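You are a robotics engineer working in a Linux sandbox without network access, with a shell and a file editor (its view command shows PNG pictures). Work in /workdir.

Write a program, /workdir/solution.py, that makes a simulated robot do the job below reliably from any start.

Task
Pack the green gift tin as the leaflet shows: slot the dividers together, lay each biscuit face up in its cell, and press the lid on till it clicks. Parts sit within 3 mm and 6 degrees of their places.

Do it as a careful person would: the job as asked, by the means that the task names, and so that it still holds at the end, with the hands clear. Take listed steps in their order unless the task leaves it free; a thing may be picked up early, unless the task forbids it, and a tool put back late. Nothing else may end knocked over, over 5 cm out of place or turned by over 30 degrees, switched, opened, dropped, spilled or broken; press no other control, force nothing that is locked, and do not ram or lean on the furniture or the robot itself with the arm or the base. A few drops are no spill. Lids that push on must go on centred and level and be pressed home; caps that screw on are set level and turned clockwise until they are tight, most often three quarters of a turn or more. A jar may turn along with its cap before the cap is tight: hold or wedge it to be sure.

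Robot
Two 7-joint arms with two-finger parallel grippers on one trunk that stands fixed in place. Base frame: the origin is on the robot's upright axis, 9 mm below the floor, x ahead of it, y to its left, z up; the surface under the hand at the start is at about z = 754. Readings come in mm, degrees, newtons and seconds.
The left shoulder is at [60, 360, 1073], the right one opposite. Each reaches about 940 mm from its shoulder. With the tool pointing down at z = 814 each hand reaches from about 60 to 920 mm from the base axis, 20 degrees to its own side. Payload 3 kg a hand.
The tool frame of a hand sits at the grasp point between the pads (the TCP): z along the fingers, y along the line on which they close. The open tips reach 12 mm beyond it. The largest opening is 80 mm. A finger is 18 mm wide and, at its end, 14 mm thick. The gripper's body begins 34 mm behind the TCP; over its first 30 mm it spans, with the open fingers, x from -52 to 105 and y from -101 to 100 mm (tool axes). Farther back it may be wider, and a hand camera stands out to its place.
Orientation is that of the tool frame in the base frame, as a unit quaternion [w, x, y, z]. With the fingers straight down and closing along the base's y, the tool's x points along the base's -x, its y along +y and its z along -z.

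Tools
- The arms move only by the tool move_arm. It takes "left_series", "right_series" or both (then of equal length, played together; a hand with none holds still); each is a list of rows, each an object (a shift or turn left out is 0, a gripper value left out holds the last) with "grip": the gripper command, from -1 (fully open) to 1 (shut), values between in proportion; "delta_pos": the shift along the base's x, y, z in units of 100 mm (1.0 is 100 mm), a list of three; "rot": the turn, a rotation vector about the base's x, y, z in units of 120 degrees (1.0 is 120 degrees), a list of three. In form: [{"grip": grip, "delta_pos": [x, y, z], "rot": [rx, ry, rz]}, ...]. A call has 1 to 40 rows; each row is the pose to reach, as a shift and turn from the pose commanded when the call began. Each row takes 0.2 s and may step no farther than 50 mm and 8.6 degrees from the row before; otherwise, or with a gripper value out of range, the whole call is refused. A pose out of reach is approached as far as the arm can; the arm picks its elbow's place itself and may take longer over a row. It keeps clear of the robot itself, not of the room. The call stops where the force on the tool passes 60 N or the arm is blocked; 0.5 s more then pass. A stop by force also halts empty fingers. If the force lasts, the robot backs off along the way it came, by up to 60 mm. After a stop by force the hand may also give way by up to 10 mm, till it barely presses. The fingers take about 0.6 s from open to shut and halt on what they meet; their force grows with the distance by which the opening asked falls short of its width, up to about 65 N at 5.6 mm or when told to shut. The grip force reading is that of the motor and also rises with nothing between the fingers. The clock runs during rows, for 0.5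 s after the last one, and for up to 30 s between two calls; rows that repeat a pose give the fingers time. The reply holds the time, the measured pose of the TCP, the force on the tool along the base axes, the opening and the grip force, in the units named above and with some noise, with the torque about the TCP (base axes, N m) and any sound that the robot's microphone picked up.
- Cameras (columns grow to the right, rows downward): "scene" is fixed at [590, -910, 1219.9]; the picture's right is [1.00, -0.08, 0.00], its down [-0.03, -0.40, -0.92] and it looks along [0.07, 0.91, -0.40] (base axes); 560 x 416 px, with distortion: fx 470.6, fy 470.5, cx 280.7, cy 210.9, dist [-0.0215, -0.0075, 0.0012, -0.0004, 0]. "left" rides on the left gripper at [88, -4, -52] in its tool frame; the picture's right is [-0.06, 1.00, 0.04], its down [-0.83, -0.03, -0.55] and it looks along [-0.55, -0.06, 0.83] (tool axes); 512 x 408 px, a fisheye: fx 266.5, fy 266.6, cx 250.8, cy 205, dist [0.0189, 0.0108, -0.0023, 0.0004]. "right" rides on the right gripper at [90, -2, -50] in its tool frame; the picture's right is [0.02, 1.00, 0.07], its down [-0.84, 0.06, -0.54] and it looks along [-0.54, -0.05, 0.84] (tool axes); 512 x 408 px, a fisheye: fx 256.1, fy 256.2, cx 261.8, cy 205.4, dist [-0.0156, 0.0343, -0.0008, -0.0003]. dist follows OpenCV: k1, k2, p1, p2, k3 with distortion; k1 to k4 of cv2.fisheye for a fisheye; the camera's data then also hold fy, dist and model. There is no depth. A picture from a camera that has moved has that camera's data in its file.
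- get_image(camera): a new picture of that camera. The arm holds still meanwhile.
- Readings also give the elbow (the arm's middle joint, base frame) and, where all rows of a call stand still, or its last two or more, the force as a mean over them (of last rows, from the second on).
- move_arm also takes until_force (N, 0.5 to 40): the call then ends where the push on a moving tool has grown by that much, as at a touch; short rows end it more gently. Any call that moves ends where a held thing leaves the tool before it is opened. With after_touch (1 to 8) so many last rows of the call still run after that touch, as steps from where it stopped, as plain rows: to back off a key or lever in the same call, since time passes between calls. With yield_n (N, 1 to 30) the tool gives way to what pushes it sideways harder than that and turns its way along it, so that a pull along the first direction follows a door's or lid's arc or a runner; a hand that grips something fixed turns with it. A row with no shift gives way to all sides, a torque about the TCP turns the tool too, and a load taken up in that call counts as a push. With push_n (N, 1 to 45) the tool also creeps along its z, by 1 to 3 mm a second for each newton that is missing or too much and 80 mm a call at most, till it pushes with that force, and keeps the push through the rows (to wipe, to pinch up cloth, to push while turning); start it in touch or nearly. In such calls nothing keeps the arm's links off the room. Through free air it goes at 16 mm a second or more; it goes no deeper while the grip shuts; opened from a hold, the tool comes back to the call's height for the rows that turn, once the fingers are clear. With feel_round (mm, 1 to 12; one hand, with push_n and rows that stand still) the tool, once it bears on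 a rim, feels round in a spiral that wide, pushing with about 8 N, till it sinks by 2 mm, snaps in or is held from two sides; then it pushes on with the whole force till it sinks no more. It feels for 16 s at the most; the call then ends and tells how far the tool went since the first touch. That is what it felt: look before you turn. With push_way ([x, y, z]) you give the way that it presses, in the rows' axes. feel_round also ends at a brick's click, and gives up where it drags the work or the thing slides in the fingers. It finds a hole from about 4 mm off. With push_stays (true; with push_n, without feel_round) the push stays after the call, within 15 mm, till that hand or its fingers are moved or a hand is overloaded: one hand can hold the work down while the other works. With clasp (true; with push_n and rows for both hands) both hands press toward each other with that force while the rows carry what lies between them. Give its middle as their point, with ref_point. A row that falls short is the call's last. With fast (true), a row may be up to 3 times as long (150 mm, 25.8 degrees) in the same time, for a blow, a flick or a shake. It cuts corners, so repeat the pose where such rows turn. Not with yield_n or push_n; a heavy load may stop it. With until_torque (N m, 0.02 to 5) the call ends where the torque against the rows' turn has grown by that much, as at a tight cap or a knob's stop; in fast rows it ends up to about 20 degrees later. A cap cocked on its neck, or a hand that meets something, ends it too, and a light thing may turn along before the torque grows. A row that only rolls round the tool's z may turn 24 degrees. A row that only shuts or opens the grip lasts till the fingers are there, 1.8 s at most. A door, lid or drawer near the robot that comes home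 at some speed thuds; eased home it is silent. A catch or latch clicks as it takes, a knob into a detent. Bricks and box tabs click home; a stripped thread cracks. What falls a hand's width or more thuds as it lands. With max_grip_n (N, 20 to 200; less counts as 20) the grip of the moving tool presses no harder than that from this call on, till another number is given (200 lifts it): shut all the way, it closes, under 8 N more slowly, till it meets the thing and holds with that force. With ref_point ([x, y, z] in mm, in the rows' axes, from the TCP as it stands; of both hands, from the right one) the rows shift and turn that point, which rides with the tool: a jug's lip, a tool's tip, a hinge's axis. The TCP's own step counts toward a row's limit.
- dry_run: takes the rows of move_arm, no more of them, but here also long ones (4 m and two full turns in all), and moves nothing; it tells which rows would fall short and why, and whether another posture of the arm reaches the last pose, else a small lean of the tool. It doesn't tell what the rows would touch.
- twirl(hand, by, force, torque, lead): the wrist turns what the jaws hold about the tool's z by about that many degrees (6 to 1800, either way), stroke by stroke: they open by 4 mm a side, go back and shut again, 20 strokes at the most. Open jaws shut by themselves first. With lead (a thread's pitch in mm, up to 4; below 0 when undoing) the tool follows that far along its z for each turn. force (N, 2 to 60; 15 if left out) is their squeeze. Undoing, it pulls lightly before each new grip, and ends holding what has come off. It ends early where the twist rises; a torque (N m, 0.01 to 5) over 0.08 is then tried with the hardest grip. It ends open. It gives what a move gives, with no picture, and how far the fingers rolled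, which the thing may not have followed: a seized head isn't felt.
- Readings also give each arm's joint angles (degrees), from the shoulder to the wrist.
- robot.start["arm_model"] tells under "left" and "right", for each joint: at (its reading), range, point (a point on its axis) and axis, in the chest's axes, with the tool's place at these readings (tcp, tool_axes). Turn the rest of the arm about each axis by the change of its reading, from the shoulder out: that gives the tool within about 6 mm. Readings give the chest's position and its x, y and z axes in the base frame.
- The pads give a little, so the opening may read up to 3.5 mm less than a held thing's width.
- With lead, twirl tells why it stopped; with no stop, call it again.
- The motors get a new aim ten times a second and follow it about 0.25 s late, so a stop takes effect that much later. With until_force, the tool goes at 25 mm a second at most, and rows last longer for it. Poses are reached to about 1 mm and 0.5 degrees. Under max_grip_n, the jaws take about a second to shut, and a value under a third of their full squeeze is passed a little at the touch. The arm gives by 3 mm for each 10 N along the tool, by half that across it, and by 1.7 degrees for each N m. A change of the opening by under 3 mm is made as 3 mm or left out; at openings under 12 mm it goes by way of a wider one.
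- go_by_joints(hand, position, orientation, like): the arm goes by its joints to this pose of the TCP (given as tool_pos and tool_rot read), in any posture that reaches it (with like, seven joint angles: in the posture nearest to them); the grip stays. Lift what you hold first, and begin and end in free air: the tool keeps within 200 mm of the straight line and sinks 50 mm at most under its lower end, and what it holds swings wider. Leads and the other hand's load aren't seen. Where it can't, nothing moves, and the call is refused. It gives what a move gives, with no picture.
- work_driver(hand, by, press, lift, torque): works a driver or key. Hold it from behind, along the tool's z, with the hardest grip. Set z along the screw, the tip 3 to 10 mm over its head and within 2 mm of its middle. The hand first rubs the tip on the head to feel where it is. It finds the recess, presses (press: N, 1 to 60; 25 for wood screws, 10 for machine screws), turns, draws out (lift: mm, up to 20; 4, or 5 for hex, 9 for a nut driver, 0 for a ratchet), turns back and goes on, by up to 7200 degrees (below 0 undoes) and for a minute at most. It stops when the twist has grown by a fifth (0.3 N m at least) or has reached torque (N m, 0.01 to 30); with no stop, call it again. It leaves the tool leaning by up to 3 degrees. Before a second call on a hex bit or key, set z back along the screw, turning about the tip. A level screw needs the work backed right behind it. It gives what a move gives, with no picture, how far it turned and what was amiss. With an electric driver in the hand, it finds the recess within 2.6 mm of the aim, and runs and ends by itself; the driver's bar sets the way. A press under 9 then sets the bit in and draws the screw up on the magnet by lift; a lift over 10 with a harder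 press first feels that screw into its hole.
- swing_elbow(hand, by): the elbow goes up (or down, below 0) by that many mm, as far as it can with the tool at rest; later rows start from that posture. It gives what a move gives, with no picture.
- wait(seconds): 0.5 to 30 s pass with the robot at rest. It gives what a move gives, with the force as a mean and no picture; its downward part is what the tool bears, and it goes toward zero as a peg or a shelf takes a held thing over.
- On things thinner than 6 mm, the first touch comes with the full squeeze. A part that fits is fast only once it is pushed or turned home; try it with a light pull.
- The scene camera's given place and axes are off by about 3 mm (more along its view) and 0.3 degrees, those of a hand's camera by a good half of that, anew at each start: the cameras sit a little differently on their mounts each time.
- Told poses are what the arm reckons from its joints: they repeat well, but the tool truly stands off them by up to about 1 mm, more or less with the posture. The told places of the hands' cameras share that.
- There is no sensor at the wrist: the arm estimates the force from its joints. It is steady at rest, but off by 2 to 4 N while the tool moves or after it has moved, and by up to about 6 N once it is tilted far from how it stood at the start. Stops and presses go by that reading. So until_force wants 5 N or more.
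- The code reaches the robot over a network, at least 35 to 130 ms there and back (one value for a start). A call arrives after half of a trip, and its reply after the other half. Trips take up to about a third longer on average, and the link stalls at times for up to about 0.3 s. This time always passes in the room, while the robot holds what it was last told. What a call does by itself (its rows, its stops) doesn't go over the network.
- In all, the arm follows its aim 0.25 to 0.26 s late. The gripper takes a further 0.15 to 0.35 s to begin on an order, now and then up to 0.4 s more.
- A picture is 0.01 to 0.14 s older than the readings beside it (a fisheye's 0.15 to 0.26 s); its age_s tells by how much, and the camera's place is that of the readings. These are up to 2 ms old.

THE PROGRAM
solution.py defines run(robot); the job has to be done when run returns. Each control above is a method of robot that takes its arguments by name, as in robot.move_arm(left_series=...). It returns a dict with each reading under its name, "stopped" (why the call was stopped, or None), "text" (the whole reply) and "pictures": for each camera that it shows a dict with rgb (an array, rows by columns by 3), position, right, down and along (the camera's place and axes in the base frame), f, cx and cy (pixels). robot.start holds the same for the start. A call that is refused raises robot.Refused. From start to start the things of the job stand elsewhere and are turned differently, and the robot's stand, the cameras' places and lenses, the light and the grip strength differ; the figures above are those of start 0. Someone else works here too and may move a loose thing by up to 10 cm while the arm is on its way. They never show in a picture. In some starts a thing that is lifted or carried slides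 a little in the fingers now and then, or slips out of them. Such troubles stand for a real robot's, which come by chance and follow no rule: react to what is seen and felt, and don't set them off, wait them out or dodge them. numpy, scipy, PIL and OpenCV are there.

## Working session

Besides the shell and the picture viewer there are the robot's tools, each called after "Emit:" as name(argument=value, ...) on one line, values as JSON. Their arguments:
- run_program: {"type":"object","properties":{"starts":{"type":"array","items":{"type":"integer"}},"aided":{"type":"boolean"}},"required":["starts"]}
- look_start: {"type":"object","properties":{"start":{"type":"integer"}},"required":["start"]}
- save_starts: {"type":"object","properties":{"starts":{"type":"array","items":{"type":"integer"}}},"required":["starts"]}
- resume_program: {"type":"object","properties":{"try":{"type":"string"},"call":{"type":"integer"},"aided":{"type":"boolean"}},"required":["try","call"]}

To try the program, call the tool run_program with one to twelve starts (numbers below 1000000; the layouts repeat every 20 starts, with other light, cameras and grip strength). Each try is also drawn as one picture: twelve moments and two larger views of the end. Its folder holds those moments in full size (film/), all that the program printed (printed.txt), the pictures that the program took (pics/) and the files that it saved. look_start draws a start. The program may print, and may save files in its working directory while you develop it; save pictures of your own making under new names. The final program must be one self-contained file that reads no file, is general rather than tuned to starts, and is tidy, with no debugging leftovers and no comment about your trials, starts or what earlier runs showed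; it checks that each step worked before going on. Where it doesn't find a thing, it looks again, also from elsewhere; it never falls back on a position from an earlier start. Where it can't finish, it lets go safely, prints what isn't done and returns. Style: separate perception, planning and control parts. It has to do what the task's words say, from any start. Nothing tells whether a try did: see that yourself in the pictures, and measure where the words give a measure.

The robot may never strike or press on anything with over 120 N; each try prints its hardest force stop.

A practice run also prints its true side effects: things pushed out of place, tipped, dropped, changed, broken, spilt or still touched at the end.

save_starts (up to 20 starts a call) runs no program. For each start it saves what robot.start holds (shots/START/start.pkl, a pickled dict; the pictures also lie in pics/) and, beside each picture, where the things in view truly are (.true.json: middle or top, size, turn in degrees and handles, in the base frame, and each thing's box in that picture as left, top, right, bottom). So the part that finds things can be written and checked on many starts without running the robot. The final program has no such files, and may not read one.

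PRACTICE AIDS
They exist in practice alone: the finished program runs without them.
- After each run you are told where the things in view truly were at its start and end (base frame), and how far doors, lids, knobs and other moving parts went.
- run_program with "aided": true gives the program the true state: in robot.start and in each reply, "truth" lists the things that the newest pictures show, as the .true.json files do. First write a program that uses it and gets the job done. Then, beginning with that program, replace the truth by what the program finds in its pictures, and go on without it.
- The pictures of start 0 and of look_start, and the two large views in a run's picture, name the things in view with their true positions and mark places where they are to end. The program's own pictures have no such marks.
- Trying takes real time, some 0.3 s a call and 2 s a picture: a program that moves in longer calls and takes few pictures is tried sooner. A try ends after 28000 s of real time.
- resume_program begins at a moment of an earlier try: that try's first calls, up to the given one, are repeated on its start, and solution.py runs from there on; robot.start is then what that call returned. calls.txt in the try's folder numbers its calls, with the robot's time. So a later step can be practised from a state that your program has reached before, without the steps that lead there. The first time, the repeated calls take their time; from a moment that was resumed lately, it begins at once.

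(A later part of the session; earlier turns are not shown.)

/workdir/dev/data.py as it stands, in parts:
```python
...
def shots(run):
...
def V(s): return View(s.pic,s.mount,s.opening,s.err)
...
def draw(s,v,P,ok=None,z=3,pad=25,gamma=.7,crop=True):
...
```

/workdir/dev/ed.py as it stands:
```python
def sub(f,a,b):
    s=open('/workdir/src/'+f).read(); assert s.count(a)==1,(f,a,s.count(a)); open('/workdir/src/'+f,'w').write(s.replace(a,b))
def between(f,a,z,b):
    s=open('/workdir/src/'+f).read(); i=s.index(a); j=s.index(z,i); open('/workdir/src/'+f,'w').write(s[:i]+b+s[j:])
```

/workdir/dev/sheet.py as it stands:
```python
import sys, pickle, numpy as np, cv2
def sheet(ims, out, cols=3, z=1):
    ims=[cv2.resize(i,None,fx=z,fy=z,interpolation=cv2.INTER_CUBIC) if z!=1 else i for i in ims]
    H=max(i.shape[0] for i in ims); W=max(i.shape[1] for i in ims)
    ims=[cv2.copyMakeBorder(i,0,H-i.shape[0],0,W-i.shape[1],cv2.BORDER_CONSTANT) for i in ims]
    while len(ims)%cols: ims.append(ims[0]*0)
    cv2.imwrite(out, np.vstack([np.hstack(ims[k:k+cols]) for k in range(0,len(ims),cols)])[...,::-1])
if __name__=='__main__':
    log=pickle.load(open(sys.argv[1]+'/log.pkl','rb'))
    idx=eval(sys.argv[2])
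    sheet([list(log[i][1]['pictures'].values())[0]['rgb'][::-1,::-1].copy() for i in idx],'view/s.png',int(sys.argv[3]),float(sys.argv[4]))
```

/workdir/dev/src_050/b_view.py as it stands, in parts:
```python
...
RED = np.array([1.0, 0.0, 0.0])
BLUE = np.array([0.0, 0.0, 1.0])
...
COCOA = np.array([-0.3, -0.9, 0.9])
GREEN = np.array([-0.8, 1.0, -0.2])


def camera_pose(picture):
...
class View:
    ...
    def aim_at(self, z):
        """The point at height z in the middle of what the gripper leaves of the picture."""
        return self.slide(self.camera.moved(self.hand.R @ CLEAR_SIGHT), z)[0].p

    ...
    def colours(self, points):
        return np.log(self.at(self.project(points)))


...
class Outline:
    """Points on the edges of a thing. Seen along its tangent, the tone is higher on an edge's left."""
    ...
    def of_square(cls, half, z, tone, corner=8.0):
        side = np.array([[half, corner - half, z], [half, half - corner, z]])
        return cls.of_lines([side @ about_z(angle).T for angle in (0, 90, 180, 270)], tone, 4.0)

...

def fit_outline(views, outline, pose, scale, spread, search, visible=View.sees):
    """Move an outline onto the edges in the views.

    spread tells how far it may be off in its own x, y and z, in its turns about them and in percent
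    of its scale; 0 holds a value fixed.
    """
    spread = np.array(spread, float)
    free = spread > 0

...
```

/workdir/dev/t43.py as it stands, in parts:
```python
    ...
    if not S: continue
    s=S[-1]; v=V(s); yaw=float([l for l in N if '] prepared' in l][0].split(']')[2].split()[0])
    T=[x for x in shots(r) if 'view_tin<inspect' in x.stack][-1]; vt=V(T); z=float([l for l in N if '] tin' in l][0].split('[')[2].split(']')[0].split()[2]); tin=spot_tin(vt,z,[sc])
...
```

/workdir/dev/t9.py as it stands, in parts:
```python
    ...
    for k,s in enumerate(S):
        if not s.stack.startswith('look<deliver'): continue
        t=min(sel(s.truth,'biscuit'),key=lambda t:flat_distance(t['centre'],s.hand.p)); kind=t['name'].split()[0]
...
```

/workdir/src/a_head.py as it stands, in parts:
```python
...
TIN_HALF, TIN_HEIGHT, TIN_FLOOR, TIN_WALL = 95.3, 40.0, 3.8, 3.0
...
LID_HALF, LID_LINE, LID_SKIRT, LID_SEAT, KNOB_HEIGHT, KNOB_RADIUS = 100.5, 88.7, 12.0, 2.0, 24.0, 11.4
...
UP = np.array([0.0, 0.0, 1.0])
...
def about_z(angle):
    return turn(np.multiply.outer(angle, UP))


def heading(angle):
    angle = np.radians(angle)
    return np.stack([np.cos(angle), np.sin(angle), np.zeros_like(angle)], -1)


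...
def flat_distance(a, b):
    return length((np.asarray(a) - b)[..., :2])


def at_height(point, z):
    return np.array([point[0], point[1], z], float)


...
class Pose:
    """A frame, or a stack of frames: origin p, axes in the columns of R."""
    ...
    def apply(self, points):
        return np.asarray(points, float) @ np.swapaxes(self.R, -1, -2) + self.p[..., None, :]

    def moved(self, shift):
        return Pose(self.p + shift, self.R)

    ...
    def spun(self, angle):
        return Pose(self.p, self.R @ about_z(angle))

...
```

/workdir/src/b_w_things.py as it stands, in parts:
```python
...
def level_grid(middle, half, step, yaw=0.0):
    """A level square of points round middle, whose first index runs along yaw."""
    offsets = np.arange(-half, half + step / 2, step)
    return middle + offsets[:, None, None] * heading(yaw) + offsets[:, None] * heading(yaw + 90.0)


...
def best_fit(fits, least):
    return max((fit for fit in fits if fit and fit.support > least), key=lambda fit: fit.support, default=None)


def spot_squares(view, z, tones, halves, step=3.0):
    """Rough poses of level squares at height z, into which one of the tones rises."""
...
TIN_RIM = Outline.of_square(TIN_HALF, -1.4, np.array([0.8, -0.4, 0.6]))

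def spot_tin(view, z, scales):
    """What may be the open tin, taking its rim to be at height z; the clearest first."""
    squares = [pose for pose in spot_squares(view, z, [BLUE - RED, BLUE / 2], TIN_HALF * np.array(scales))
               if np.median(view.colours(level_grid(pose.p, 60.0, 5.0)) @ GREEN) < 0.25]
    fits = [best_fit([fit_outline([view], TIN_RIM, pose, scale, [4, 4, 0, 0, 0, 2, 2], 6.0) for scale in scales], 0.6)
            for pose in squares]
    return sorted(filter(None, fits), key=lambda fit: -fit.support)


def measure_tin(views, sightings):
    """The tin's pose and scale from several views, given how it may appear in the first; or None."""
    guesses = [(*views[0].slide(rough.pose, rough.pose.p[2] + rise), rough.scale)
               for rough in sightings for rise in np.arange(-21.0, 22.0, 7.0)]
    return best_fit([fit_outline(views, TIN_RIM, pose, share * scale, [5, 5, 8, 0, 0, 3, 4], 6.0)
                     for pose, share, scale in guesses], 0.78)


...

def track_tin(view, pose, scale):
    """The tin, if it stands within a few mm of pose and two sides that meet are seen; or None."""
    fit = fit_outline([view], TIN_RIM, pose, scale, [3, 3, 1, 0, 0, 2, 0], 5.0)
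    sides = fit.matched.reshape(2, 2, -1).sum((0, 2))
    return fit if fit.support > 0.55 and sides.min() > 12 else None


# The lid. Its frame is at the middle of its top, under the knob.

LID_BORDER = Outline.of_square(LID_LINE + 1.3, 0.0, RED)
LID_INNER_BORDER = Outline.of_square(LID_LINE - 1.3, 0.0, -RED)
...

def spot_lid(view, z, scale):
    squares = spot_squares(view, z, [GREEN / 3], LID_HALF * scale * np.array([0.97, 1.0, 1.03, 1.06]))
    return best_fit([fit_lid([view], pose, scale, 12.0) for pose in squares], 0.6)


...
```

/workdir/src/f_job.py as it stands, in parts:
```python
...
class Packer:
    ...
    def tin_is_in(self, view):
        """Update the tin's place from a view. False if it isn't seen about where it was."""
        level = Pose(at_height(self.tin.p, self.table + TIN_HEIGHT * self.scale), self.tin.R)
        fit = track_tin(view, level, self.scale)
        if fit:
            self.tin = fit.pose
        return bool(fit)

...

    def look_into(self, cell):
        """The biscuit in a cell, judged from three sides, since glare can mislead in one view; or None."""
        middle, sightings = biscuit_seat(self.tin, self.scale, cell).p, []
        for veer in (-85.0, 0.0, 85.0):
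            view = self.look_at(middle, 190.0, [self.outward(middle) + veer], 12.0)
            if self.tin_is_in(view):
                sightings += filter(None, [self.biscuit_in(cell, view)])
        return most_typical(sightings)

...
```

```bash
cd /workdir && cat > dev/t44.py <<'E'
exec(open('dev/data.py').read())
for r in sys.argv[1:]:
    N=open(f'runs/{r}/notes.txt').read().split('\n'); l=[l for l in N if '] tin' in l][0]; sc=float(l.split(']')[2].split()[1]); z=float(l.split('[')[2].split(']')[0].split()[2])
    S=shots(r); o=[]
    for T in ([x for x in S if 'look_at<find_tin' in x.stack][0],[x for x in S if 'view_tin<inspect' in x.stack][-1],*[x for x in S if 'view_lid' in x.stack][-1:]):
        v=V(T); o.append(np.median(v.colours(level_grid(v.aim_at(z),60.,5.))@GREEN))
    print(r,np.round(o,2))
E
ls runs | grep -E '^0(46|47|51|52)' | OMP_NUM_THREADS=1 xargs -P8 -n1 python3 dev/t44.py 2>&1 | sort | cut -c10- | paste - - - -
```

```text
404 [-0.09 -0.11]	406 [ 0.03 -0.    0.42]	407 [-0.01 -0.04  0.45]	408 [-0.02 -0.06  0.35]
410 [ 0.08 -0.01]	411 [-0.01 -0.06  0.39]	413 [-0.08 -0.09  0.33]	414 [-0.05 -0.09  0.36]
415 [-0.   -0.05  0.36]	416 [-0.04 -0.09  0.41]	418 [0.04 0.02 0.56]	419 [-0.05 -0.08  0.34]
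404 [-0.09 -0.1 ]	410 [0.08 0.04 0.47]	413 [-0.08 -0.09  0.32]	414 [-0.05 -0.09  0.37]
424 [-0.04 -0.08  0.32]	429 [0.04 0.01 0.47]	430 [-0.01 -0.06  0.39]	437 [-0.   -0.04  0.48]
600 [ 0.02 -0.02  0.45]	601 [-0.03 -0.08  0.38]	602 [-0.02 -0.05  0.46]	603 [-0.02 -0.05  0.39]
604 [-0.03 -0.04  0.38]	605 [-0.05 -0.07  0.41]	606 [-0.06 -0.02  0.37]	607 [-0.05 -0.11  0.34]
608 [-0.1  -0.13  0.26]	609 [-0.03 -0.07  0.35]	610 [-0.   -0.05  0.56]	611 [ 0.02 -0.05  0.48]
612 [-0.1  -0.13  0.44]	613 [-0.06 -0.08  0.43]	614 [-0.07 -0.08]	615 [-0.08 -0.11  0.28]
616 [-0.02 -0.05  0.48]	617 [-0.09 -0.14  0.35]	618 [-0.01 -0.12  0.44]	619 [-0.04 -0.06  0.3 ]
624 [ 0.   -0.02  0.44]	637 [-0.02 -0.04  0.43]	645 [-0.07 -0.09  0.38]	660 [ 0.02 -0.01  0.38]
```

```bash
cd /workdir && cat > dev/t45.py <<'E'
exec(open('dev/data.py').read())
for r in sys.argv[1:]:
    N=open(f'runs/{r}/notes.txt').read().split('\n'); l=[l for l in N if '] tin' in l][0]; sc=float(l.split(']')[2].split()[1]); z=float(l.split('[')[2].split(']')[0].split()[2])
    S=shots(r); o=[]; T0=[x for x in S if 'view_tin<inspect' in x.stack][-1]; c=V(T0).aim_at(z)
    for T in (T0,*[x for x in S if 'search<find_lid' in x.stack][:1]):
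        v=V(T); f=spot_tin(v,z,[sc]); o.append([(int(flat_distance(x.pose.p,c)),round(float(x.support),2)) for x in f[:2]])
        if not f and T is T0: print([int(flat_distance(p.p,c)) for p in spot_squares(v, z, [BLUE - RED, BLUE / 2], TIN_HALF * np.array([sc]))]); cv2.imwrite('view/s.png',T.pic['rgb'][::-1,::-1,::-1])
    print(r,*o)
E
ls runs | grep -E '^0(47|51|52)' | OMP_NUM_THREADS=1 xargs -P8 -n1 python3 dev/t45.py 2>&1 | sort | paste - -
```

```text
047_start404 [(1, 0.88)]	047_start410 [(1, 0.9)] [(2, 0.62)]
047_start413 [(1, 0.85)] [(1, 0.62)]	047_start414 [(1, 0.99), (66, 0.61)] [(2, 0.82)]
047_start424 [(1, 0.93)] [(1, 0.73)]	047_start429 [] []
047_start430 [(0, 0.82)] []	047_start437 [(1, 0.78)] [(1, 0.62)]
051_start600 [(2, 0.99), (44, 0.62)] [(2, 0.85), (23, 0.72)]	051_start601 [(1, 0.92)] []
051_start602 [(2, 0.89)] []	051_start603 [(2, 0.99), (63, 0.6)] []
051_start604 [(1, 0.95)] [(0, 0.73)]	051_start605 [(1, 0.86)] [(63, 0.65)]
051_start606 [(2, 0.9)] []	051_start607 [(1, 0.92)] []
051_start608 [(3, 0.83)] [(3, 0.69)]	051_start609 [(0, 0.85)] []
051_start610 [(1, 1.0)] [(1, 0.8), (62, 0.71)]	051_start611 [(0, 0.78)] [(0, 0.67)]
052_start612 [(3, 0.75)] []	052_start613 [(0, 0.94), (301, 0.68)] [(1, 0.67)]
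052_start614 [(2, 0.99)]	052_start615 [(0, 1.0)] [(1, 0.91)]
052_start616 [(1, 0.77)] []	052_start617 [(1, 0.65), (124, 0.61)] [(1, 0.77)]
052_start618 [(1, 1.0), (63, 0.61)] []	052_start619 [(1, 0.89)] [(1, 0.63)]
052_start624 [(1, 0.74)] [(0, 0.69), (65, 0.61)]	052_start637 [(1, 0.82), (60, 0.68)] [(2, 0.64)]
052_start645 [(4, 0.74), (70, 0.63)] []	052_start660 [(2, 0.78)] []
[4, 269, 255, 12, 286, 101]	
```

View /workdir/view/s.png

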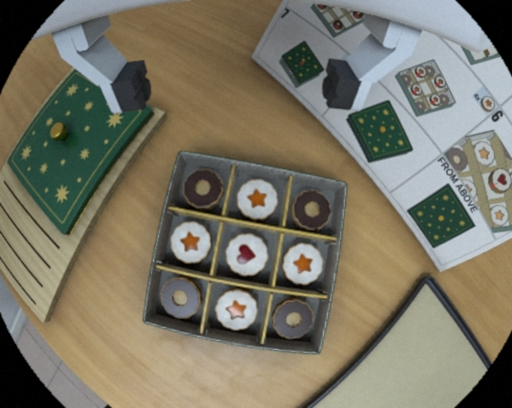

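```bash
cd /workdir && cat > dev/t46.py <<'E'
exec(open('dev/data.py').read())
for r in sys.argv[1:]:
    N=open(f'runs/{r}/notes.txt').read().split('\n'); l=[l for l in N if '] tin' in l][0]; sc=float(l.split(']')[2].split()[1]); z=float(l.split('[')[2].split(']')[0].split()[2])
    l=[l for l in N if '] prepared' in l][0]; i0=int(l[1:l.index(']')]); tin=Pose(np.array(l.split('[')[2].split(']')[0].split(),float),about_z(float(l.split(']')[2].split()[0])))
    o={}
    for s in shots(r):
        k=[k for k in ('view_tin','look_into','look<deliver','look<insert','beside<card_over') if k in s.stack]
        if s.i<=i0 or not k: continue
        v=V(s); f=fit_outline([v], TIN_RIM, Pose(at_height(tin.p,z),tin.R), sc, [3, 3, 1, 0, 0, 2, 0], 5.0)
        if f.support>.55: tin=f.pose
        o.setdefault(k[0],[]).append((round(float(f.support),2),s.i))
        if r=='047_start429' and s.i==343: sheet([draw(s,v,f.pose.apply(sc*TIN_RIM.points),f.matched,z=5)],'view/s.png',1)
    print(r,*[(k[-7:],min(o[k])[0],float(np.median([a for a,_ in o[k]]).round(2))) for k in sorted(o)])
E
ls runs | grep -E '^0(47|51|52)' | OMP_NUM_THREADS=1 xargs -P8 -n1 python3 dev/t46.py 2>&1 | sort | tr -d "',"
```

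```text
047_start404 (rd_over 0.79 0.8) (<insert 1.0 1.0) (iew_tin 0.83 0.88)
047_start410 (rd_over 0.96 1.0) (deliver 0.81 0.9) (<insert 0.98 0.99) (ok_into 0.89 0.98) (iew_tin 0.85 0.9)
047_start413 (rd_over 0.98 0.98) (deliver 0.77 0.88) (<insert 0.96 0.98) (iew_tin 0.81 0.82)
047_start414 (rd_over 0.99 1.0) (deliver 0.77 0.89) (<insert 0.96 1.0) (iew_tin 0.97 0.98)
047_start424 (rd_over 0.95 0.98) (deliver 0.64 1.0) (<insert 0.93 1.0) (iew_tin 0.85 0.94)
047_start429 (rd_over 0.9 0.94) (deliver 0.74 0.85) (<insert 0.94 0.97) (iew_tin 0.55 0.67)
047_start430 (rd_over 0.9 0.97) (deliver 0.84 0.9) (<insert 0.93 0.99) (ok_into 0.93 0.98) (iew_tin 0.82 0.89)
047_start437 (rd_over 0.92 0.98) (deliver 0.81 0.88) (<insert 0.89 0.97) (ok_into 0.92 0.97) (iew_tin 0.68 0.76)
051_start600 (rd_over 0.99 1.0) (deliver 0.83 0.88) (<insert 0.97 0.99) (iew_tin 0.91 0.99)
051_start601 (rd_over 0.99 1.0) (deliver 0.81 0.91) (<insert 0.95 1.0) (iew_tin 0.92 1.0)
051_start602 (rd_over 0.98 0.99) (deliver 0.71 0.86) (<insert 0.96 1.0) (ok_into 0.91 0.96) (iew_tin 0.81 0.86)
051_start603 (rd_over 0.97 1.0) (deliver 0.83 0.88) (<insert 0.99 0.99) (ok_into 0.96 1.0) (iew_tin 0.95 0.98)
051_start604 (rd_over 0.9 0.98) (deliver 0.66 1.0) (<insert 0.94 0.98) (ok_into 0.83 0.93) (iew_tin 0.83 0.95)
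051_start605 (rd_over 0.98 1.0) (deliver 0.76 0.87) (<insert 0.95 1.0) (ok_into 0.95 0.99) (iew_tin 0.86 0.96)
051_start606 (rd_over 0.85 0.93) (deliver 0.71 0.83) (<insert 0.81 0.94) (iew_tin 0.33 0.9)
051_start607 (rd_over 0.96 0.98) (deliver 0.82 0.87) (<insert 0.99 0.99) (ok_into 0.82 0.98) (iew_tin 0.84 0.88)
051_start608 (rd_over 0.95 0.98) (deliver 0.64 0.86) (<insert 0.9 0.96) (iew_tin 0.83 0.87)
051_start609 (rd_over 1.0 1.0) (deliver 0.81 0.92) (<insert 1.0 1.0) (ok_into 0.88 1.0) (iew_tin 0.81 0.86)
051_start610 (rd_over 0.98 0.99) (deliver 0.79 0.91) (<insert 0.97 0.99) (ok_into 0.92 0.99) (iew_tin 0.9 0.97)
051_start611 (rd_over 0.91 0.96) (deliver 0.58 0.89) (<insert 0.84 0.99) (iew_tin 0.78 0.91)
052_start612 (rd_over 0.9 0.95) (deliver 0.84 0.88) (<insert 0.86 1.0) (ok_into 0.82 0.94) (iew_tin 0.73 0.82)
052_start613 (rd_over 0.98 0.99) (deliver 0.8 0.86) (<insert 0.97 0.99) (iew_tin 0.91 0.99)
052_start614 (rd_over 0.98 1.0) (<insert 0.93 0.98) (ok_into 0.73 1.0) (iew_tin 0.99 0.99)
052_start615 (rd_over 0.99 1.0) (deliver 0.74 0.87) (<insert 0.92 0.98) (ok_into 1.0 1.0) (iew_tin 1.0 1.0)
052_start616 (rd_over 1.0 1.0) (deliver 0.79 0.88) (<insert 0.96 0.99) (ok_into 0.86 0.9) (iew_tin 0.68 0.7)
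052_start617 (rd_over 0.87 0.98) (deliver 0.57 0.87) (<insert 0.8 0.92) (ok_into 0.93 0.98) (iew_tin 0.64 0.72)
052_start618 (rd_over 0.97 1.0) (deliver 0.71 0.85) (<insert 0.98 0.98) (ok_into 0.92 1.0) (iew_tin 0.99 1.0)
052_start619 (rd_over 0.97 1.0) (deliver 0.82 0.87) (<insert 0.96 1.0) (iew_tin 0.89 0.97)
052_start624 (rd_over 0.88 0.97) (deliver 0.68 0.9) (<insert 0.91 0.95) (ok_into 0.8 0.86) (iew_tin 0.68 0.74)
052_start637 (rd_over 0.98 1.0) (deliver 0.84 0.9) (<insert 0.89 0.98) (ok_into 0.81 0.93) (iew_tin 0.82 0.84)
052_start645 (rd_over 0.87 0.97) (deliver 0.75 0.89) (<insert 0.79 0.97) (iew_tin 0.75 0.94)
052_start660 (rd_over 0.74 0.82) (deliver 0.73 0.89) (<insert 0.83 0.92) (ok_into 0.79 0.92) (iew_tin 0.31 0.7)
```

View /workdir/view/s.png

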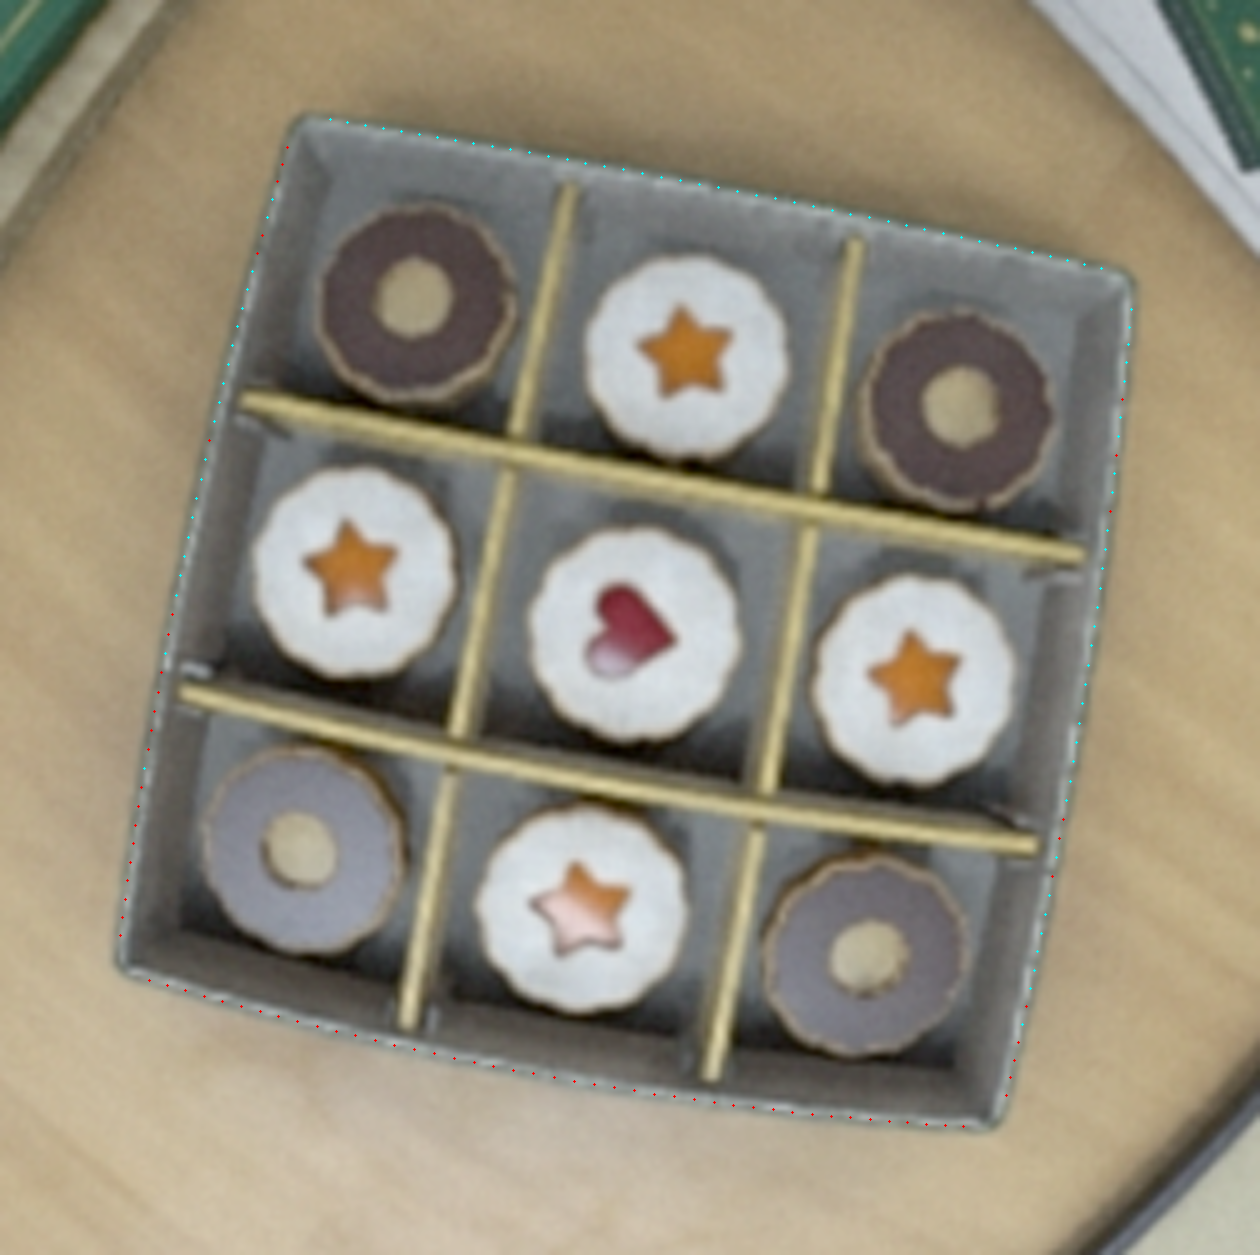

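```bash
cd /workdir && cat > dev/t47.py <<'E'
exec(open('dev/data.py').read())
src=open('src/b_view.py').read(); exec(src[src.index('def fit_outline'):].replace('0.03','TH'))
rng=np.random.default_rng(0)
R2=Outline.of_square(TIN_HALF, -1.4, np.array([0.45, -0.4, 0.95]))
for r in sys.argv[1:]:
    N=open(f'runs/{r}/notes.txt').read().split('\n'); l=[l for l in N if '] tin' in l][0]; sc=float(l.split(']')[2].split()[1]); z=float(l.split('[')[2].split(']')[0].split()[2])
    l=[l for l in N if '] prepared' in l][0]; i0=int(l[1:l.index(']')]); tin=Pose(np.array(l.split('[')[2].split(']')[0].split(),float),about_z(float(l.split(']')[2].split()[0])))
    o=[];b=[];d=[]
    for s in shots(r):
        k=[k for k in ('view_tin','look_into','look<deliver','look<insert','beside<card_over') if k in s.stack]
        if s.i<=i0 or not k: continue
        v=V(s); TH=.03; P=Pose(at_height(tin.p,z),tin.R); f0=fit_outline([v], TIN_RIM, P, sc, [3, 3, 1, 0, 0, 2, 0], 5.0)
        if f0.support>.55: tin=f0.pose
        else: print(r,s.i,s.stack[:60],round(f0.support,2))
        if 'search' in s.stack or k[0] not in('view_tin','look<deliver'): continue
        Q=[P.moved(rng.uniform(25,100)*heading(rng.uniform(0,360))).spun(rng.uniform(-8,8)) for _ in range(2)]; o.append([]); b.append([]); d.append([])
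        for TH,RIM in ((.03,TIN_RIM),(.02,TIN_RIM),(.012,TIN_RIM),(.006,TIN_RIM),(.03,R2)):
            f=fit_outline([v], RIM, P, sc, [3, 3, 1, 0, 0, 2, 0], 5.0); o[-1].append(f.support); d[-1].append(flat_distance(f.pose.p,f0.pose.p))
            b[-1].append(max(fit_outline([v], RIM, q, sc, [3, 3, 1, 0, 0, 2, 0], 5.0).support for q in Q))
    print(r,'min true',np.min(o,0),'max false',np.max(b,0),'shift',np.max(d,0))
E
echo 047_start429 051_start606 052_start660 052_start617 052_start624 052_start616 051_start611 051_start600 | OMP_NUM_THREADS=1 xargs -P8 -n1 python3 dev/t47.py 2>&1 | sort | tr -d "',"
```

```text
                      view.hand 1.0 [3 3 3 0 0 0 0] 7.0 View.frames)
                      view.hand 1.0 [3 3 3 0 0 0 0] 7.0 View.frames)
                      view.hand 1.0 [3 3 3 0 0 0 0] 7.0 View.frames)
                      view.hand 1.0 [3 3 3 0 0 0 0] 7.0 View.frames)
                      view.hand 1.0 [3 3 3 0 0 0 0] 7.0 View.frames)
                      view.hand 1.0 [3 3 3 0 0 0 0] 7.0 View.frames)
                      view.hand 1.0 [3 3 3 0 0 0 0] 7.0 View.frames)
                      view.hand 1.0 [3 3 3 0 0 0 0] 7.0 View.frames)
             ~~~~~^^^
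             ~~~~~^^^
             ~~~~~^^^
             ~~~~~^^^
             ~~~~~^^^
             ~~~~~^^^
             ~~~~~^^^
             ~~~~~^^^
    fit = fit_outline([view] Outline.of_lines([*pad *(pad[: ::-1] * [1 -1 1])] BRIGHT 1.0)
    fit = fit_outline([view] Outline.of_lines([*pad *(pad[: ::-1] * [1 -1 1])] BRIGHT 1.0)
    fit = fit_outline([view] Outline.of_lines([*pad *(pad[: ::-1] * [1 -1 1])] BRIGHT 1.0)
    fit = fit_outline([view] Outline.of_lines([*pad *(pad[: ::-1] * [1 -1 1])] BRIGHT 1.0)
    fit = fit_outline([view] Outline.of_lines([*pad *(pad[: ::-1] * [1 -1 1])] BRIGHT 1.0)
    fit = fit_outline([view] Outline.of_lines([*pad *(pad[: ::-1] * [1 -1 1])] BRIGHT 1.0)
    fit = fit_outline([view] Outline.of_lines([*pad *(pad[: ::-1] * [1 -1 1])] BRIGHT 1.0)
    fit = fit_outline([view] Outline.of_lines([*pad *(pad[: ::-1] * [1 -1 1])] BRIGHT 1.0)
    for s in shots(r):
    for s in shots(r):
    for s in shots(r):
    for s in shots(r):
    for s in shots(r):
    for s in shots(r):
    for s in shots(r):
    for s in shots(r):
  File "/workdir/dev/t47.py" line 9 in <module>
  File "/workdir/dev/t47.py" line 9 in <module>
  File "/workdir/dev/t47.py" line 9 in <module>
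  File "/workdir/dev/t47.py" line 9 in <module>
  File "/workdir/dev/t47.py" line 9 in <module>
  File "/workdir/dev/t47.py" line 9 in <module>
  File "/workdir/dev/t47.py" line 9 in <module>
  File "/workdir/dev/t47.py" line 9 in <module>
  File "/workdir/src/b_w_things.py" line 8 in find_mount_error
  File "/workdir/src/b_w_things.py" line 8 in find_mount_error
  File "/workdir/src/b_w_things.py" line 8 in find_mount_error
  File "/workdir/src/b_w_things.py" line 8 in find_mount_error
  File "/workdir/src/b_w_things.py" line 8 in find_mount_error
  File "/workdir/src/b_w_things.py" line 8 in find_mount_error
  File "/workdir/src/b_w_things.py" line 8 in find_mount_error
  File "/workdir/src/b_w_things.py" line 8 in find_mount_error
  File "<string>" line 19 in shots
  File "<string>" line 19 in shots
  File "<string>" line 19 in shots
  File "<string>" line 19 in shots
  File "<string>" line 19 in shots
  File "<string>" line 19 in shots
  File "<string>" line 19 in shots
  File "<string>" line 19 in shots
  File "<string>" line 27 in fit_outline
  File "<string>" line 27 in fit_outline
  File "<string>" line 27 in fit_outline
  File "<string>" line 27 in fit_outline
  File "<string>" line 27 in fit_outline
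  File "<string>" line 27 in fit_outline
  File "<string>" line 27 in fit_outline
  File "<string>" line 27 in fit_outline
NameError: name TH is not defined
NameError: name TH is not defined
NameError: name TH is not defined
NameError: name TH is not defined
NameError: name TH is not defined
NameError: name TH is not defined
NameError: name TH is not defined
NameError: name TH is not defined
Traceback (most recent call last):
Traceback (most recent call last):
Traceback (most recent call last):
Traceback (most recent call last):
Traceback (most recent call last):
Traceback (most recent call last):
Traceback (most recent call last):
Traceback (most recent call last):
```

```bash
cd /workdir && sed -i 's/^rng=/TH=.03; rng=/' dev/t47.py; echo 047_start429 051_start606 052_start660 052_start617 052_start624 052_start616 051_start611 051_start600 | OMP_NUM_THREADS=1 xargs -P8 -n1 python3 dev/t47.py 2>&1 | sort -u | tr -d "',"
```

```text
047_start429 min true [0.55 0.59 0.62 0.65 0.67] max false [0.53 0.57 0.47 0.55 0.46] shift [0.   0.02 0.05 0.07 0.1 ]
051_start600 min true [0.83 0.84 0.85 0.88 0.84] max false [0.77 0.77 0.81 0.82 0.76] shift [0.   0.06 0.07 0.09 0.04]
051_start606 344 look<look_at<view_tin<inspect_cells<w<set_lid_on 0.42
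051_start606 347 look<look_at<search<<genexpr><view_tin<inspect_cells<w<set_l 0.4
051_start606 350 look<look_at<search<<genexpr><view_tin<inspect_cells<w<set_l 0.33
051_start606 356 look<look_at<search<<genexpr><view_tin<inspect_cells<w<set_l 0.37
051_start606 358 look<look_at<search<<genexpr><view_tin<inspect_cells<w<set_l 0.47
051_start606 min true [0.42 0.46 0.48 0.49 0.49] max false [0.54 0.55 0.43 0.51 0.57] shift [0.   0.03 0.04 0.06 0.06]
051_start611 min true [0.58 0.59 0.61 0.69 0.64] max false [0.56 0.56 0.56 0.63 0.56] shift [0.   0.03 0.03 0.06 0.06]
052_start616 min true [0.68 0.72 0.75 0.77 0.78] max false [0.47 0.37 0.4  0.45 0.4 ] shift [0.   0.02 0.05 0.06 0.11]
052_start617 min true [0.57 0.6  0.6  0.62 0.6 ] max false [0.59 0.57 0.51 0.56 0.58] shift [0.   0.14 0.14 0.2  0.13]
052_start624 min true [0.68 0.69 0.72 0.75 0.69] max false [0.65 0.66 0.68 0.7  0.67] shift [0.   0.02 0.03 0.05 0.05]
052_start660 208 look<look_at<view_tin<inspect_cells<w<lay_biscuit 0.52
052_start660 210 look<look_at<search<<genexpr><view_tin<inspect_cells<w<lay_b 0.49
052_start660 212 look<look_at<search<<genexpr><view_tin<inspect_cells<w<lay_b 0.41
052_start660 333 look<look_at<view_tin<inspect_cells<w<take_stock<lay_biscuit 0.47
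052_start660 335 look<look_at<search<<genexpr><view_tin<inspect_cells<w<take_ 0.31
052_start660 337 look<look_at<search<<genexpr><view_tin<inspect_cells<w<take_ 0.33
052_start660 427 look<look_at<view_tin<inspect_cells<w<set_lid_on 0.49
052_start660 429 look<look_at<search<<genexpr><view_tin<inspect_cells<w<set_l 0.42
052_start660 431 look<look_at<search<<genexpr><view_tin<inspect_cells<w<set_l 0.34
052_start660 min true [0.47 0.5  0.53 0.56 0.57] max false [0.53 0.55 0.56 0.6  0.55] shift [0.   0.1  0.15 0.19 0.18]
```

```bash
cd /workdir && cat > dev/t48.py <<'E'
exec(open('dev/data.py').read())
rng=np.random.default_rng(0)
RS=[Outline.of_square(96.5, -1.4, np.array(t)) for t in ([-1,0,1.],[-.7,-.1,1.0],[-1,.6,.4])]
for r in sys.argv[1:]:
    N=open(f'runs/{r}/notes.txt').read().split('\n'); l=[l for l in N if '] tin' in l][0]; sc=float(l.split(']')[2].split()[1]); z=float(l.split('[')[2].split(']')[0].split()[2])
    l=[l for l in N if '] prepared' in l][0]; i0=int(l[1:l.index(']')]); tin=Pose(np.array(l.split('[')[2].split(']')[0].split(),float),about_z(float(l.split(']')[2].split()[0])))
    o=[];s0=[]
    for s in shots(r):
        k=[k for k in ('view_tin','look_into','look<deliver','look<insert','beside<card_over') if k in s.stack]
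        if s.i<=i0 or not k: continue
        v=V(s); P=Pose(at_height(tin.p,z),tin.R); f0=fit_outline([v], TIN_RIM, P, sc, [3, 3, 1, 0, 0, 2, 0], 5.0)
        if f0.support>.55: tin=f0.pose
        if 'search' in s.stack or k[0]!='view_tin': continue
        s0.append(f0.support); o.append([])
        for RIM in RS:
            f=fit_outline([v], RIM, P, sc, [3, 3, 1, 0, 0, 2, 0], 5.0); o[-1].append([f.support,*(f.pose.p-f0.pose.p)])
    o=np.array(o); print(r[9:],'%.2f'%np.median(s0),*['| %.2f %s'%(o[:,k,0].min(),np.median(o[:,k,1:],0).round(1)) for k in range(3)])
E
ls runs | grep -E '^0(47_start429|51|52)' | OMP_NUM_THREADS=1 xargs -P8 -n1 python3 dev/t48.py 2>&1 | sort -u | tr -d "',"
```

```text
429 0.67 | 1.00 [-0.1 -0.1 -1. ] | 0.96 [-0.1 -0.1 -1.7] | 0.99 [-0.  -0.1 -0.7]
600 0.99 | 0.97 [-0.  -0.  -1.3] | 0.96 [-0. -0. -2.] | 0.96 [-0.   0.  -0.8]
601 1.00 | 1.00 [-0.  -0.  -1.4] | 0.97 [-0. -0. -2.] | 0.98 [-0.  -0.  -0.9]
602 0.85 | 0.98 [-0.1  0.  -0.9] | 0.97 [-0.  -0.  -1.8] | 0.99 [-0.   0.  -0.7]
603 0.98 | 0.99 [-0.  -0.  -0.8] | 1.00 [-0.1 -0.  -1.6] | 0.99 [-0.  -0.  -0.5]
604 0.95 | 0.94 [-0.1  0.  -1.1] | 0.99 [ 0.   0.  -1.9] | 0.94 [-0.1  0.  -0.6]
605 0.96 | 0.90 [-0.1  0.  -1.1] | 0.91 [-0.   0.  -1.9] | 0.90 [-0.1  0.1 -0.9]
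606 0.92 | 1.00 [ 0.   0.  -1.5] | 0.89 [ 0.   0.  -2.1] | 1.00 [-0.   0.  -0.9]
607 0.88 | 0.99 [-0.1  0.  -1.2] | 0.99 [-0.1  0.  -1.6] | 1.00 [-0.   0.  -0.9]
608 0.87 | 0.99 [-0.1 -0.  -1.1] | 0.97 [-0.1 -0.  -1.8] | 1.00 [-0.1 -0.  -0.7]
609 0.86 | 1.00 [-0.1 -0.1 -1.3] | 0.99 [-0.1 -0.1 -1.9] | 1.00 [-0.1 -0.1 -0.9]
610 0.97 | 1.00 [ 0.   0.  -1.2] | 0.99 [-0.   0.  -1.7] | 1.00 [ 0.   0.  -0.9]
611 0.91 | 0.94 [-0.1 -0.  -1.1] | 0.93 [-0.1 -0.  -1.9] | 0.91 [-0.1 -0.  -0.5]
612 0.81 | 1.00 [-0.  -0.  -1.1] | 0.98 [-0.1 -0.1 -1.7] | 0.99 [-0.  -0.  -0.9]
613 0.99 | 0.92 [-0.1 -0.  -0.6] | 0.92 [ 0.   0.  -1.7] | 0.92 [-0.  -0.  -0.3]
614 0.99 | 1.00 [-0.   0.1 -1.3] | 1.00 [ 0.   0.1 -1.8] | 0.99 [ 0.   0.1 -1. ]
615 1.00 | 1.00 [ 0.   0.  -1.6] | 1.00 [ 0.   0.  -2.1] | 0.99 [ 0.   0.  -1.2]
616 0.70 | 1.00 [-0.   0.  -0.5] | 0.98 [-0.1  0.  -1.2] | 1.00 [ 0.   0.  -0.3]
617 0.72 | 0.97 [ 0.   0.  -1.1] | 0.94 [-0.  -0.  -1.7] | 0.97 [ 0.1  0.  -0.8]
618 1.00 | 1.00 [ 0.  -0.  -1.4] | 1.00 [ 0.  -0.  -1.8] | 1.00 [ 0.   0.  -1.1]
619 0.97 | 1.00 [-0.1  0.  -1.2] | 0.99 [-0.1  0.  -2. ] | 1.00 [-0.1  0.  -0.8]
624 0.74 | 0.98 [-0.1  0.  -1.1] | 0.93 [-0.  0. -2.] | 0.94 [-0.1 -0.  -0.5]
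637 0.84 | 1.00 [-0.1  0.  -1.1] | 0.99 [-0.   0.  -1.9] | 0.99 [-0.1  0.  -0.7]
645 0.93 | 0.86 [-0.  -0.1 -1.2] | 0.85 [-0.  -0.  -2.1] | 0.88 [-0.  -0.  -0.7]
660 0.79 | 0.99 [-0.1 -0.  -0.7] | 0.86 [ 0.  -0.  -1.8] | 0.99 [-0.1 -0.  -0.2]
```

```bash
cd /workdir && python3 - <<'E'
exec(open('dev/ed.py').read())
sub('b_view.py','GREEN = np.array([-0.8, 1.0, -0.2])\n','GREEN = np.array([-0.8, 1.0, -0.2])\nCOOL = np.array([-1.0, 0.6, 0.4])\n')
between('b_w_things.py','def spot_tin(','def measure_tin(','''def tin_silhouette(view, pose, scale):
    """The tin's edge against the table: along its rim, but along its foot where a wall is seen from outside."""
    outline = Outline.of_square(TIN_HALF + 0.9, -1.4, COOL)
    outward = np.cross(outline.tangents, UP) @ pose.R.T
    outline.points[outward @ (view.camera.p - pose.p) > TIN_HALF * scale, 2] = TIN_FLOOR - TIN_HEIGHT
    return outline


def fit_tin(view, pose, scale, spread, search):
    """The tin near pose, by its rim or else by its silhouette; None unless two sides that meet are seen."""
    for outline, least in ((TIN_RIM, 0.6), (tin_silhouette(view, pose, scale), 0.7)):
        fit = fit_outline([view], outline, pose, scale, spread, search)
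        if fit.support > least and fit.matched.reshape(2, 2, -1).sum((0, 2)).min() > 12:
            return fit
    return None


def spot_tin(view, z, scales):
    """What may be the open tin, taking its rim to be at height z; the clearest first."""
    squares = [pose for pose in spot_squares(view, z, [BLUE - RED, BLUE / 2], TIN_HALF * np.array(scales))
               if np.median(view.colours(level_grid(pose.p, 60.0, 5.0)) @ GREEN) < 0.2]
    fits = [best_fit([fit_tin(view, pose, scale, [4, 4, 0, 0, 0, 2, 2], 6.0) for scale in scales], 0.0)
            for pose in squares]
    return sorted(filter(None, fits), key=lambda fit: -fit.support)


''')
between('b_w_things.py','def track_tin(','# The lid. Its frame','')
sub('f_job.py','fit = track_tin(view, level, self.scale)','fit = fit_tin(view, level, self.scale, [3, 3, 1, 0, 0, 2, 0], 5.0)')
between('b_w_things.py','LID_BORDER = ','def spot_lid(','''LID_OUTER_BORDER = Outline.of_square(LID_LINE + 1.05, 0.0, RED)
LID_BORDERS = LID_OUTER_BORDER + Outline.of_square(LID_LINE - 1.05, 0.0, -RED)


def fit_lid(views, pose, scale, search):
    """The lid near pose, by the gold line round its top; or None."""
    rough = fit_outline(views, LID_OUTER_BORDER, pose, scale, [8, 8, 10, 4, 4, 4, 0], search)
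    return best_fit([fit_outline(views, LID_BORDERS, guess, scale, [3, 3, 3, 3, 3, 3, 0], 1.5)
                     for guess in (pose, rough.pose)], 0.55)


''')
E
cat > dev/t49.py <<'E'
exec(open('dev/data.py').read())
rng=np.random.default_rng(0)
for r in sys.argv[1:]:
    N=open(f'runs/{r}/notes.txt').read().split('\n'); l=[l for l in N if '] tin' in l][0]; sc=float(l.split(']')[2].split()[1]); p0=np.array(l.split('[')[2].split(']')[0].split(),float); z=p0[2]
    l=[l for l in N if '] prepared' in l][0]; i0=int(l[1:l.index(']')]); tin=Pose(np.array(l.split('[')[2].split(']')[0].split(),float),about_z(float(l.split(']')[2].split()[0])))
    o=[];fp=[];miss=0;sp=[];ld=[]
    for s in shots(r):
        k=[k for k in ('view_tin','look_into','look<deliver','look<insert','beside<card_over') if k in s.stack]
        if 'search<find_tin' in s.stack: sp.append([(int(flat_distance(x.pose.p,p0)),round(float(x.support),2)) for x in spot_tin(V(s),788.,np.arange(.86,1.15,.04))[:2]])
        if 'search<find_lid' in s.stack:
            sp.append([(int(flat_distance(x.pose.p,tin.p)),round(float(x.support),2)) for x in spot_tin(V(s),z,[sc])[:2]]); f=spot_lid(V(s),z-16*sc,sc); ld.append(f and round(float(f.support),2))
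        if s.i<=i0 or not k or 'search' in s.stack: continue
        v=V(s); P=Pose(at_height(tin.p,z),tin.R); f0=fit_tin(v,P,sc,[3, 3, 1, 0, 0, 2, 0], 5.0)
        if not f0: miss+=1; continue
        tin=f0.pose; f=fit_outline([v],tin_silhouette(v,P,sc),P,sc,[3, 3, 1, 0, 0, 2, 0], 5.0)
        if f.support>.7: o.append(flat_distance(f.pose.p,tin.p))
        fp.append(bool(fit_tin(v,P.moved(rng.uniform(25,100)*heading(rng.uniform(0,360))).spun(rng.uniform(-8,8)),sc,[3, 3, 1, 0, 0, 2, 0], 5.0)))
    print(r[9:],'miss',miss,'sil',len(o),len(fp),np.percentile(o,[50,90,100]).round(1),'fp',sum(fp),*sp,'lid',*ld)
E
ls runs | grep -E '^0(47_start429|51|52)' | OMP_NUM_THREADS=1 xargs -P8 -n1 python3 dev/t49.py 2>&1 | sort -u | tr -d "',"
```

```text
429 miss 0 sil 27 28 [0.3 1.1 3. ] fp 0 [(0 0.8)] [(4 1.0) (4 1.0)] lid 0.88
600 miss 0 sil 26 27 [0.3 1.5 2.4] fp 2 [(2 0.97) (17 0.78)] [(0 0.85) (20 0.72)] lid 1.0
601 miss 0 sil 27 28 [0.2 0.7 3.7] fp 0 [(1 0.99) (14 0.81)] [] lid 0.91
602 miss 1 sil 34 35 [0.4 1.7 3.2] fp 1 [(3 0.81) (349 0.81)] [(1 1.0) (2 1.0)] lid 1.0
603 miss 0 sil 33 33 [0.2 0.9 2.8] fp 0 [(2 1.0) (11 0.92)] [] lid 1.0
604 miss 0 sil 47 55 [0.4 1.4 4.6] fp 0 [(3 0.95) (26 0.81)] [(1 0.73)] [(1 0.69)] lid None 0.98
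605 miss 2 sil 45 46 [0.5 1.3 3.4] fp 0 [(2 0.96) (21 0.91)] [(5 0.98) (5 0.98)] lid 0.96
606 miss 0 sil 26 28 [0.2 1.9 3.2] fp 0 [(2 1.0) (11 0.85)] [(2 1.0) (13 0.94)] [(3 0.98)] lid 0.65
607 miss 0 sil 33 34 [0.4 2.6 3.5] fp 1 [(0 0.96) (14 0.92)] [(3 0.75)] lid 1.0
608 miss 0 sil 24 27 [0.3 1.5 3.6] fp 0 [(2 0.84) (10 0.78)] [(2 0.97) (0 0.69)] lid 0.95
609 miss 0 sil 30 31 [0.4 1.  4.8] fp 0 [(0 0.99)] [(2 1.0)] lid 1.0
610 miss 0 sil 42 43 [0.4 2.9 4.4] fp 0 [(5 0.99) (20 0.74)] [(3 1.0) (2 0.8)] lid 1.0
611 miss 1 sil 28 28 [0.3 2.6 2.9] fp 2 [(2 0.9) (247 0.88)] [(2 0.9) (1 0.67)] [(0 0.7) (7 0.66)] lid None None
612 miss 0 sil 42 42 [0.4 1.8 3.2] fp 2 [(10 0.97) (316 0.6)] [(4 0.91)] lid 0.7
613 miss 1 sil 27 27 [0.3 1.1 2.5] fp 1 [(2 1.0) (2 0.9)] [(1 0.94) (1 0.67)] lid 1.0
614 miss 0 sil 20 20 [0.3 3.6 3.8] fp 1 [(0 1.0) (2 0.9)] lid
615 miss 0 sil 29 30 [0.3 1.3 2.4] fp 2 [(1 0.95) (12 0.84)] [(0 0.98) (2 0.91)] lid 0.89
616 miss 0 sil 33 33 [0.1 1.3 3.1] fp 0 [(2 0.81) (290 0.67)] [(5 0.99) (5 0.99)] lid 0.69
617 miss 1 sil 29 31 [0.2 1.2 3. ] fp 2 [(4 0.99) (1 0.89)] [(0 0.77) (1 0.74)] [(1 0.97) (0 0.62)] lid None None
618 miss 0 sil 44 47 [0.3 1.6 3.2] fp 3 [(6 0.99) (13 0.79)] [] lid 1.0
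619 miss 1 sil 26 27 [0.4 1.4 3.1] fp 1 [(4 0.99) (249 0.75)] [(1 0.99) (0 0.63)] lid 1.0
624 miss 0 sil 38 45 [0.5 1.3 4. ] fp 1 [(4 0.94) (26 0.73)] [(2 0.74) (2 0.69)] lid 0.82
637 miss 0 sil 29 31 [0.4 1.1 2.4] fp 1 [(1 0.88) (9 0.74)] [(1 0.72) (1 0.64)] lid 1.0
645 miss 1 sil 28 28 [0.3 1.6 2.6] fp 1 [(3 0.91) (22 0.78)] [(2 0.99)] lid None
660 miss 0 sil 53 55 [0.3 1.  6.1] fp 2 [(2 0.85) (252 0.64)] [(2 0.96) (14 0.83)] [(1 1.0) (1 1.0)] lid 0.72
```

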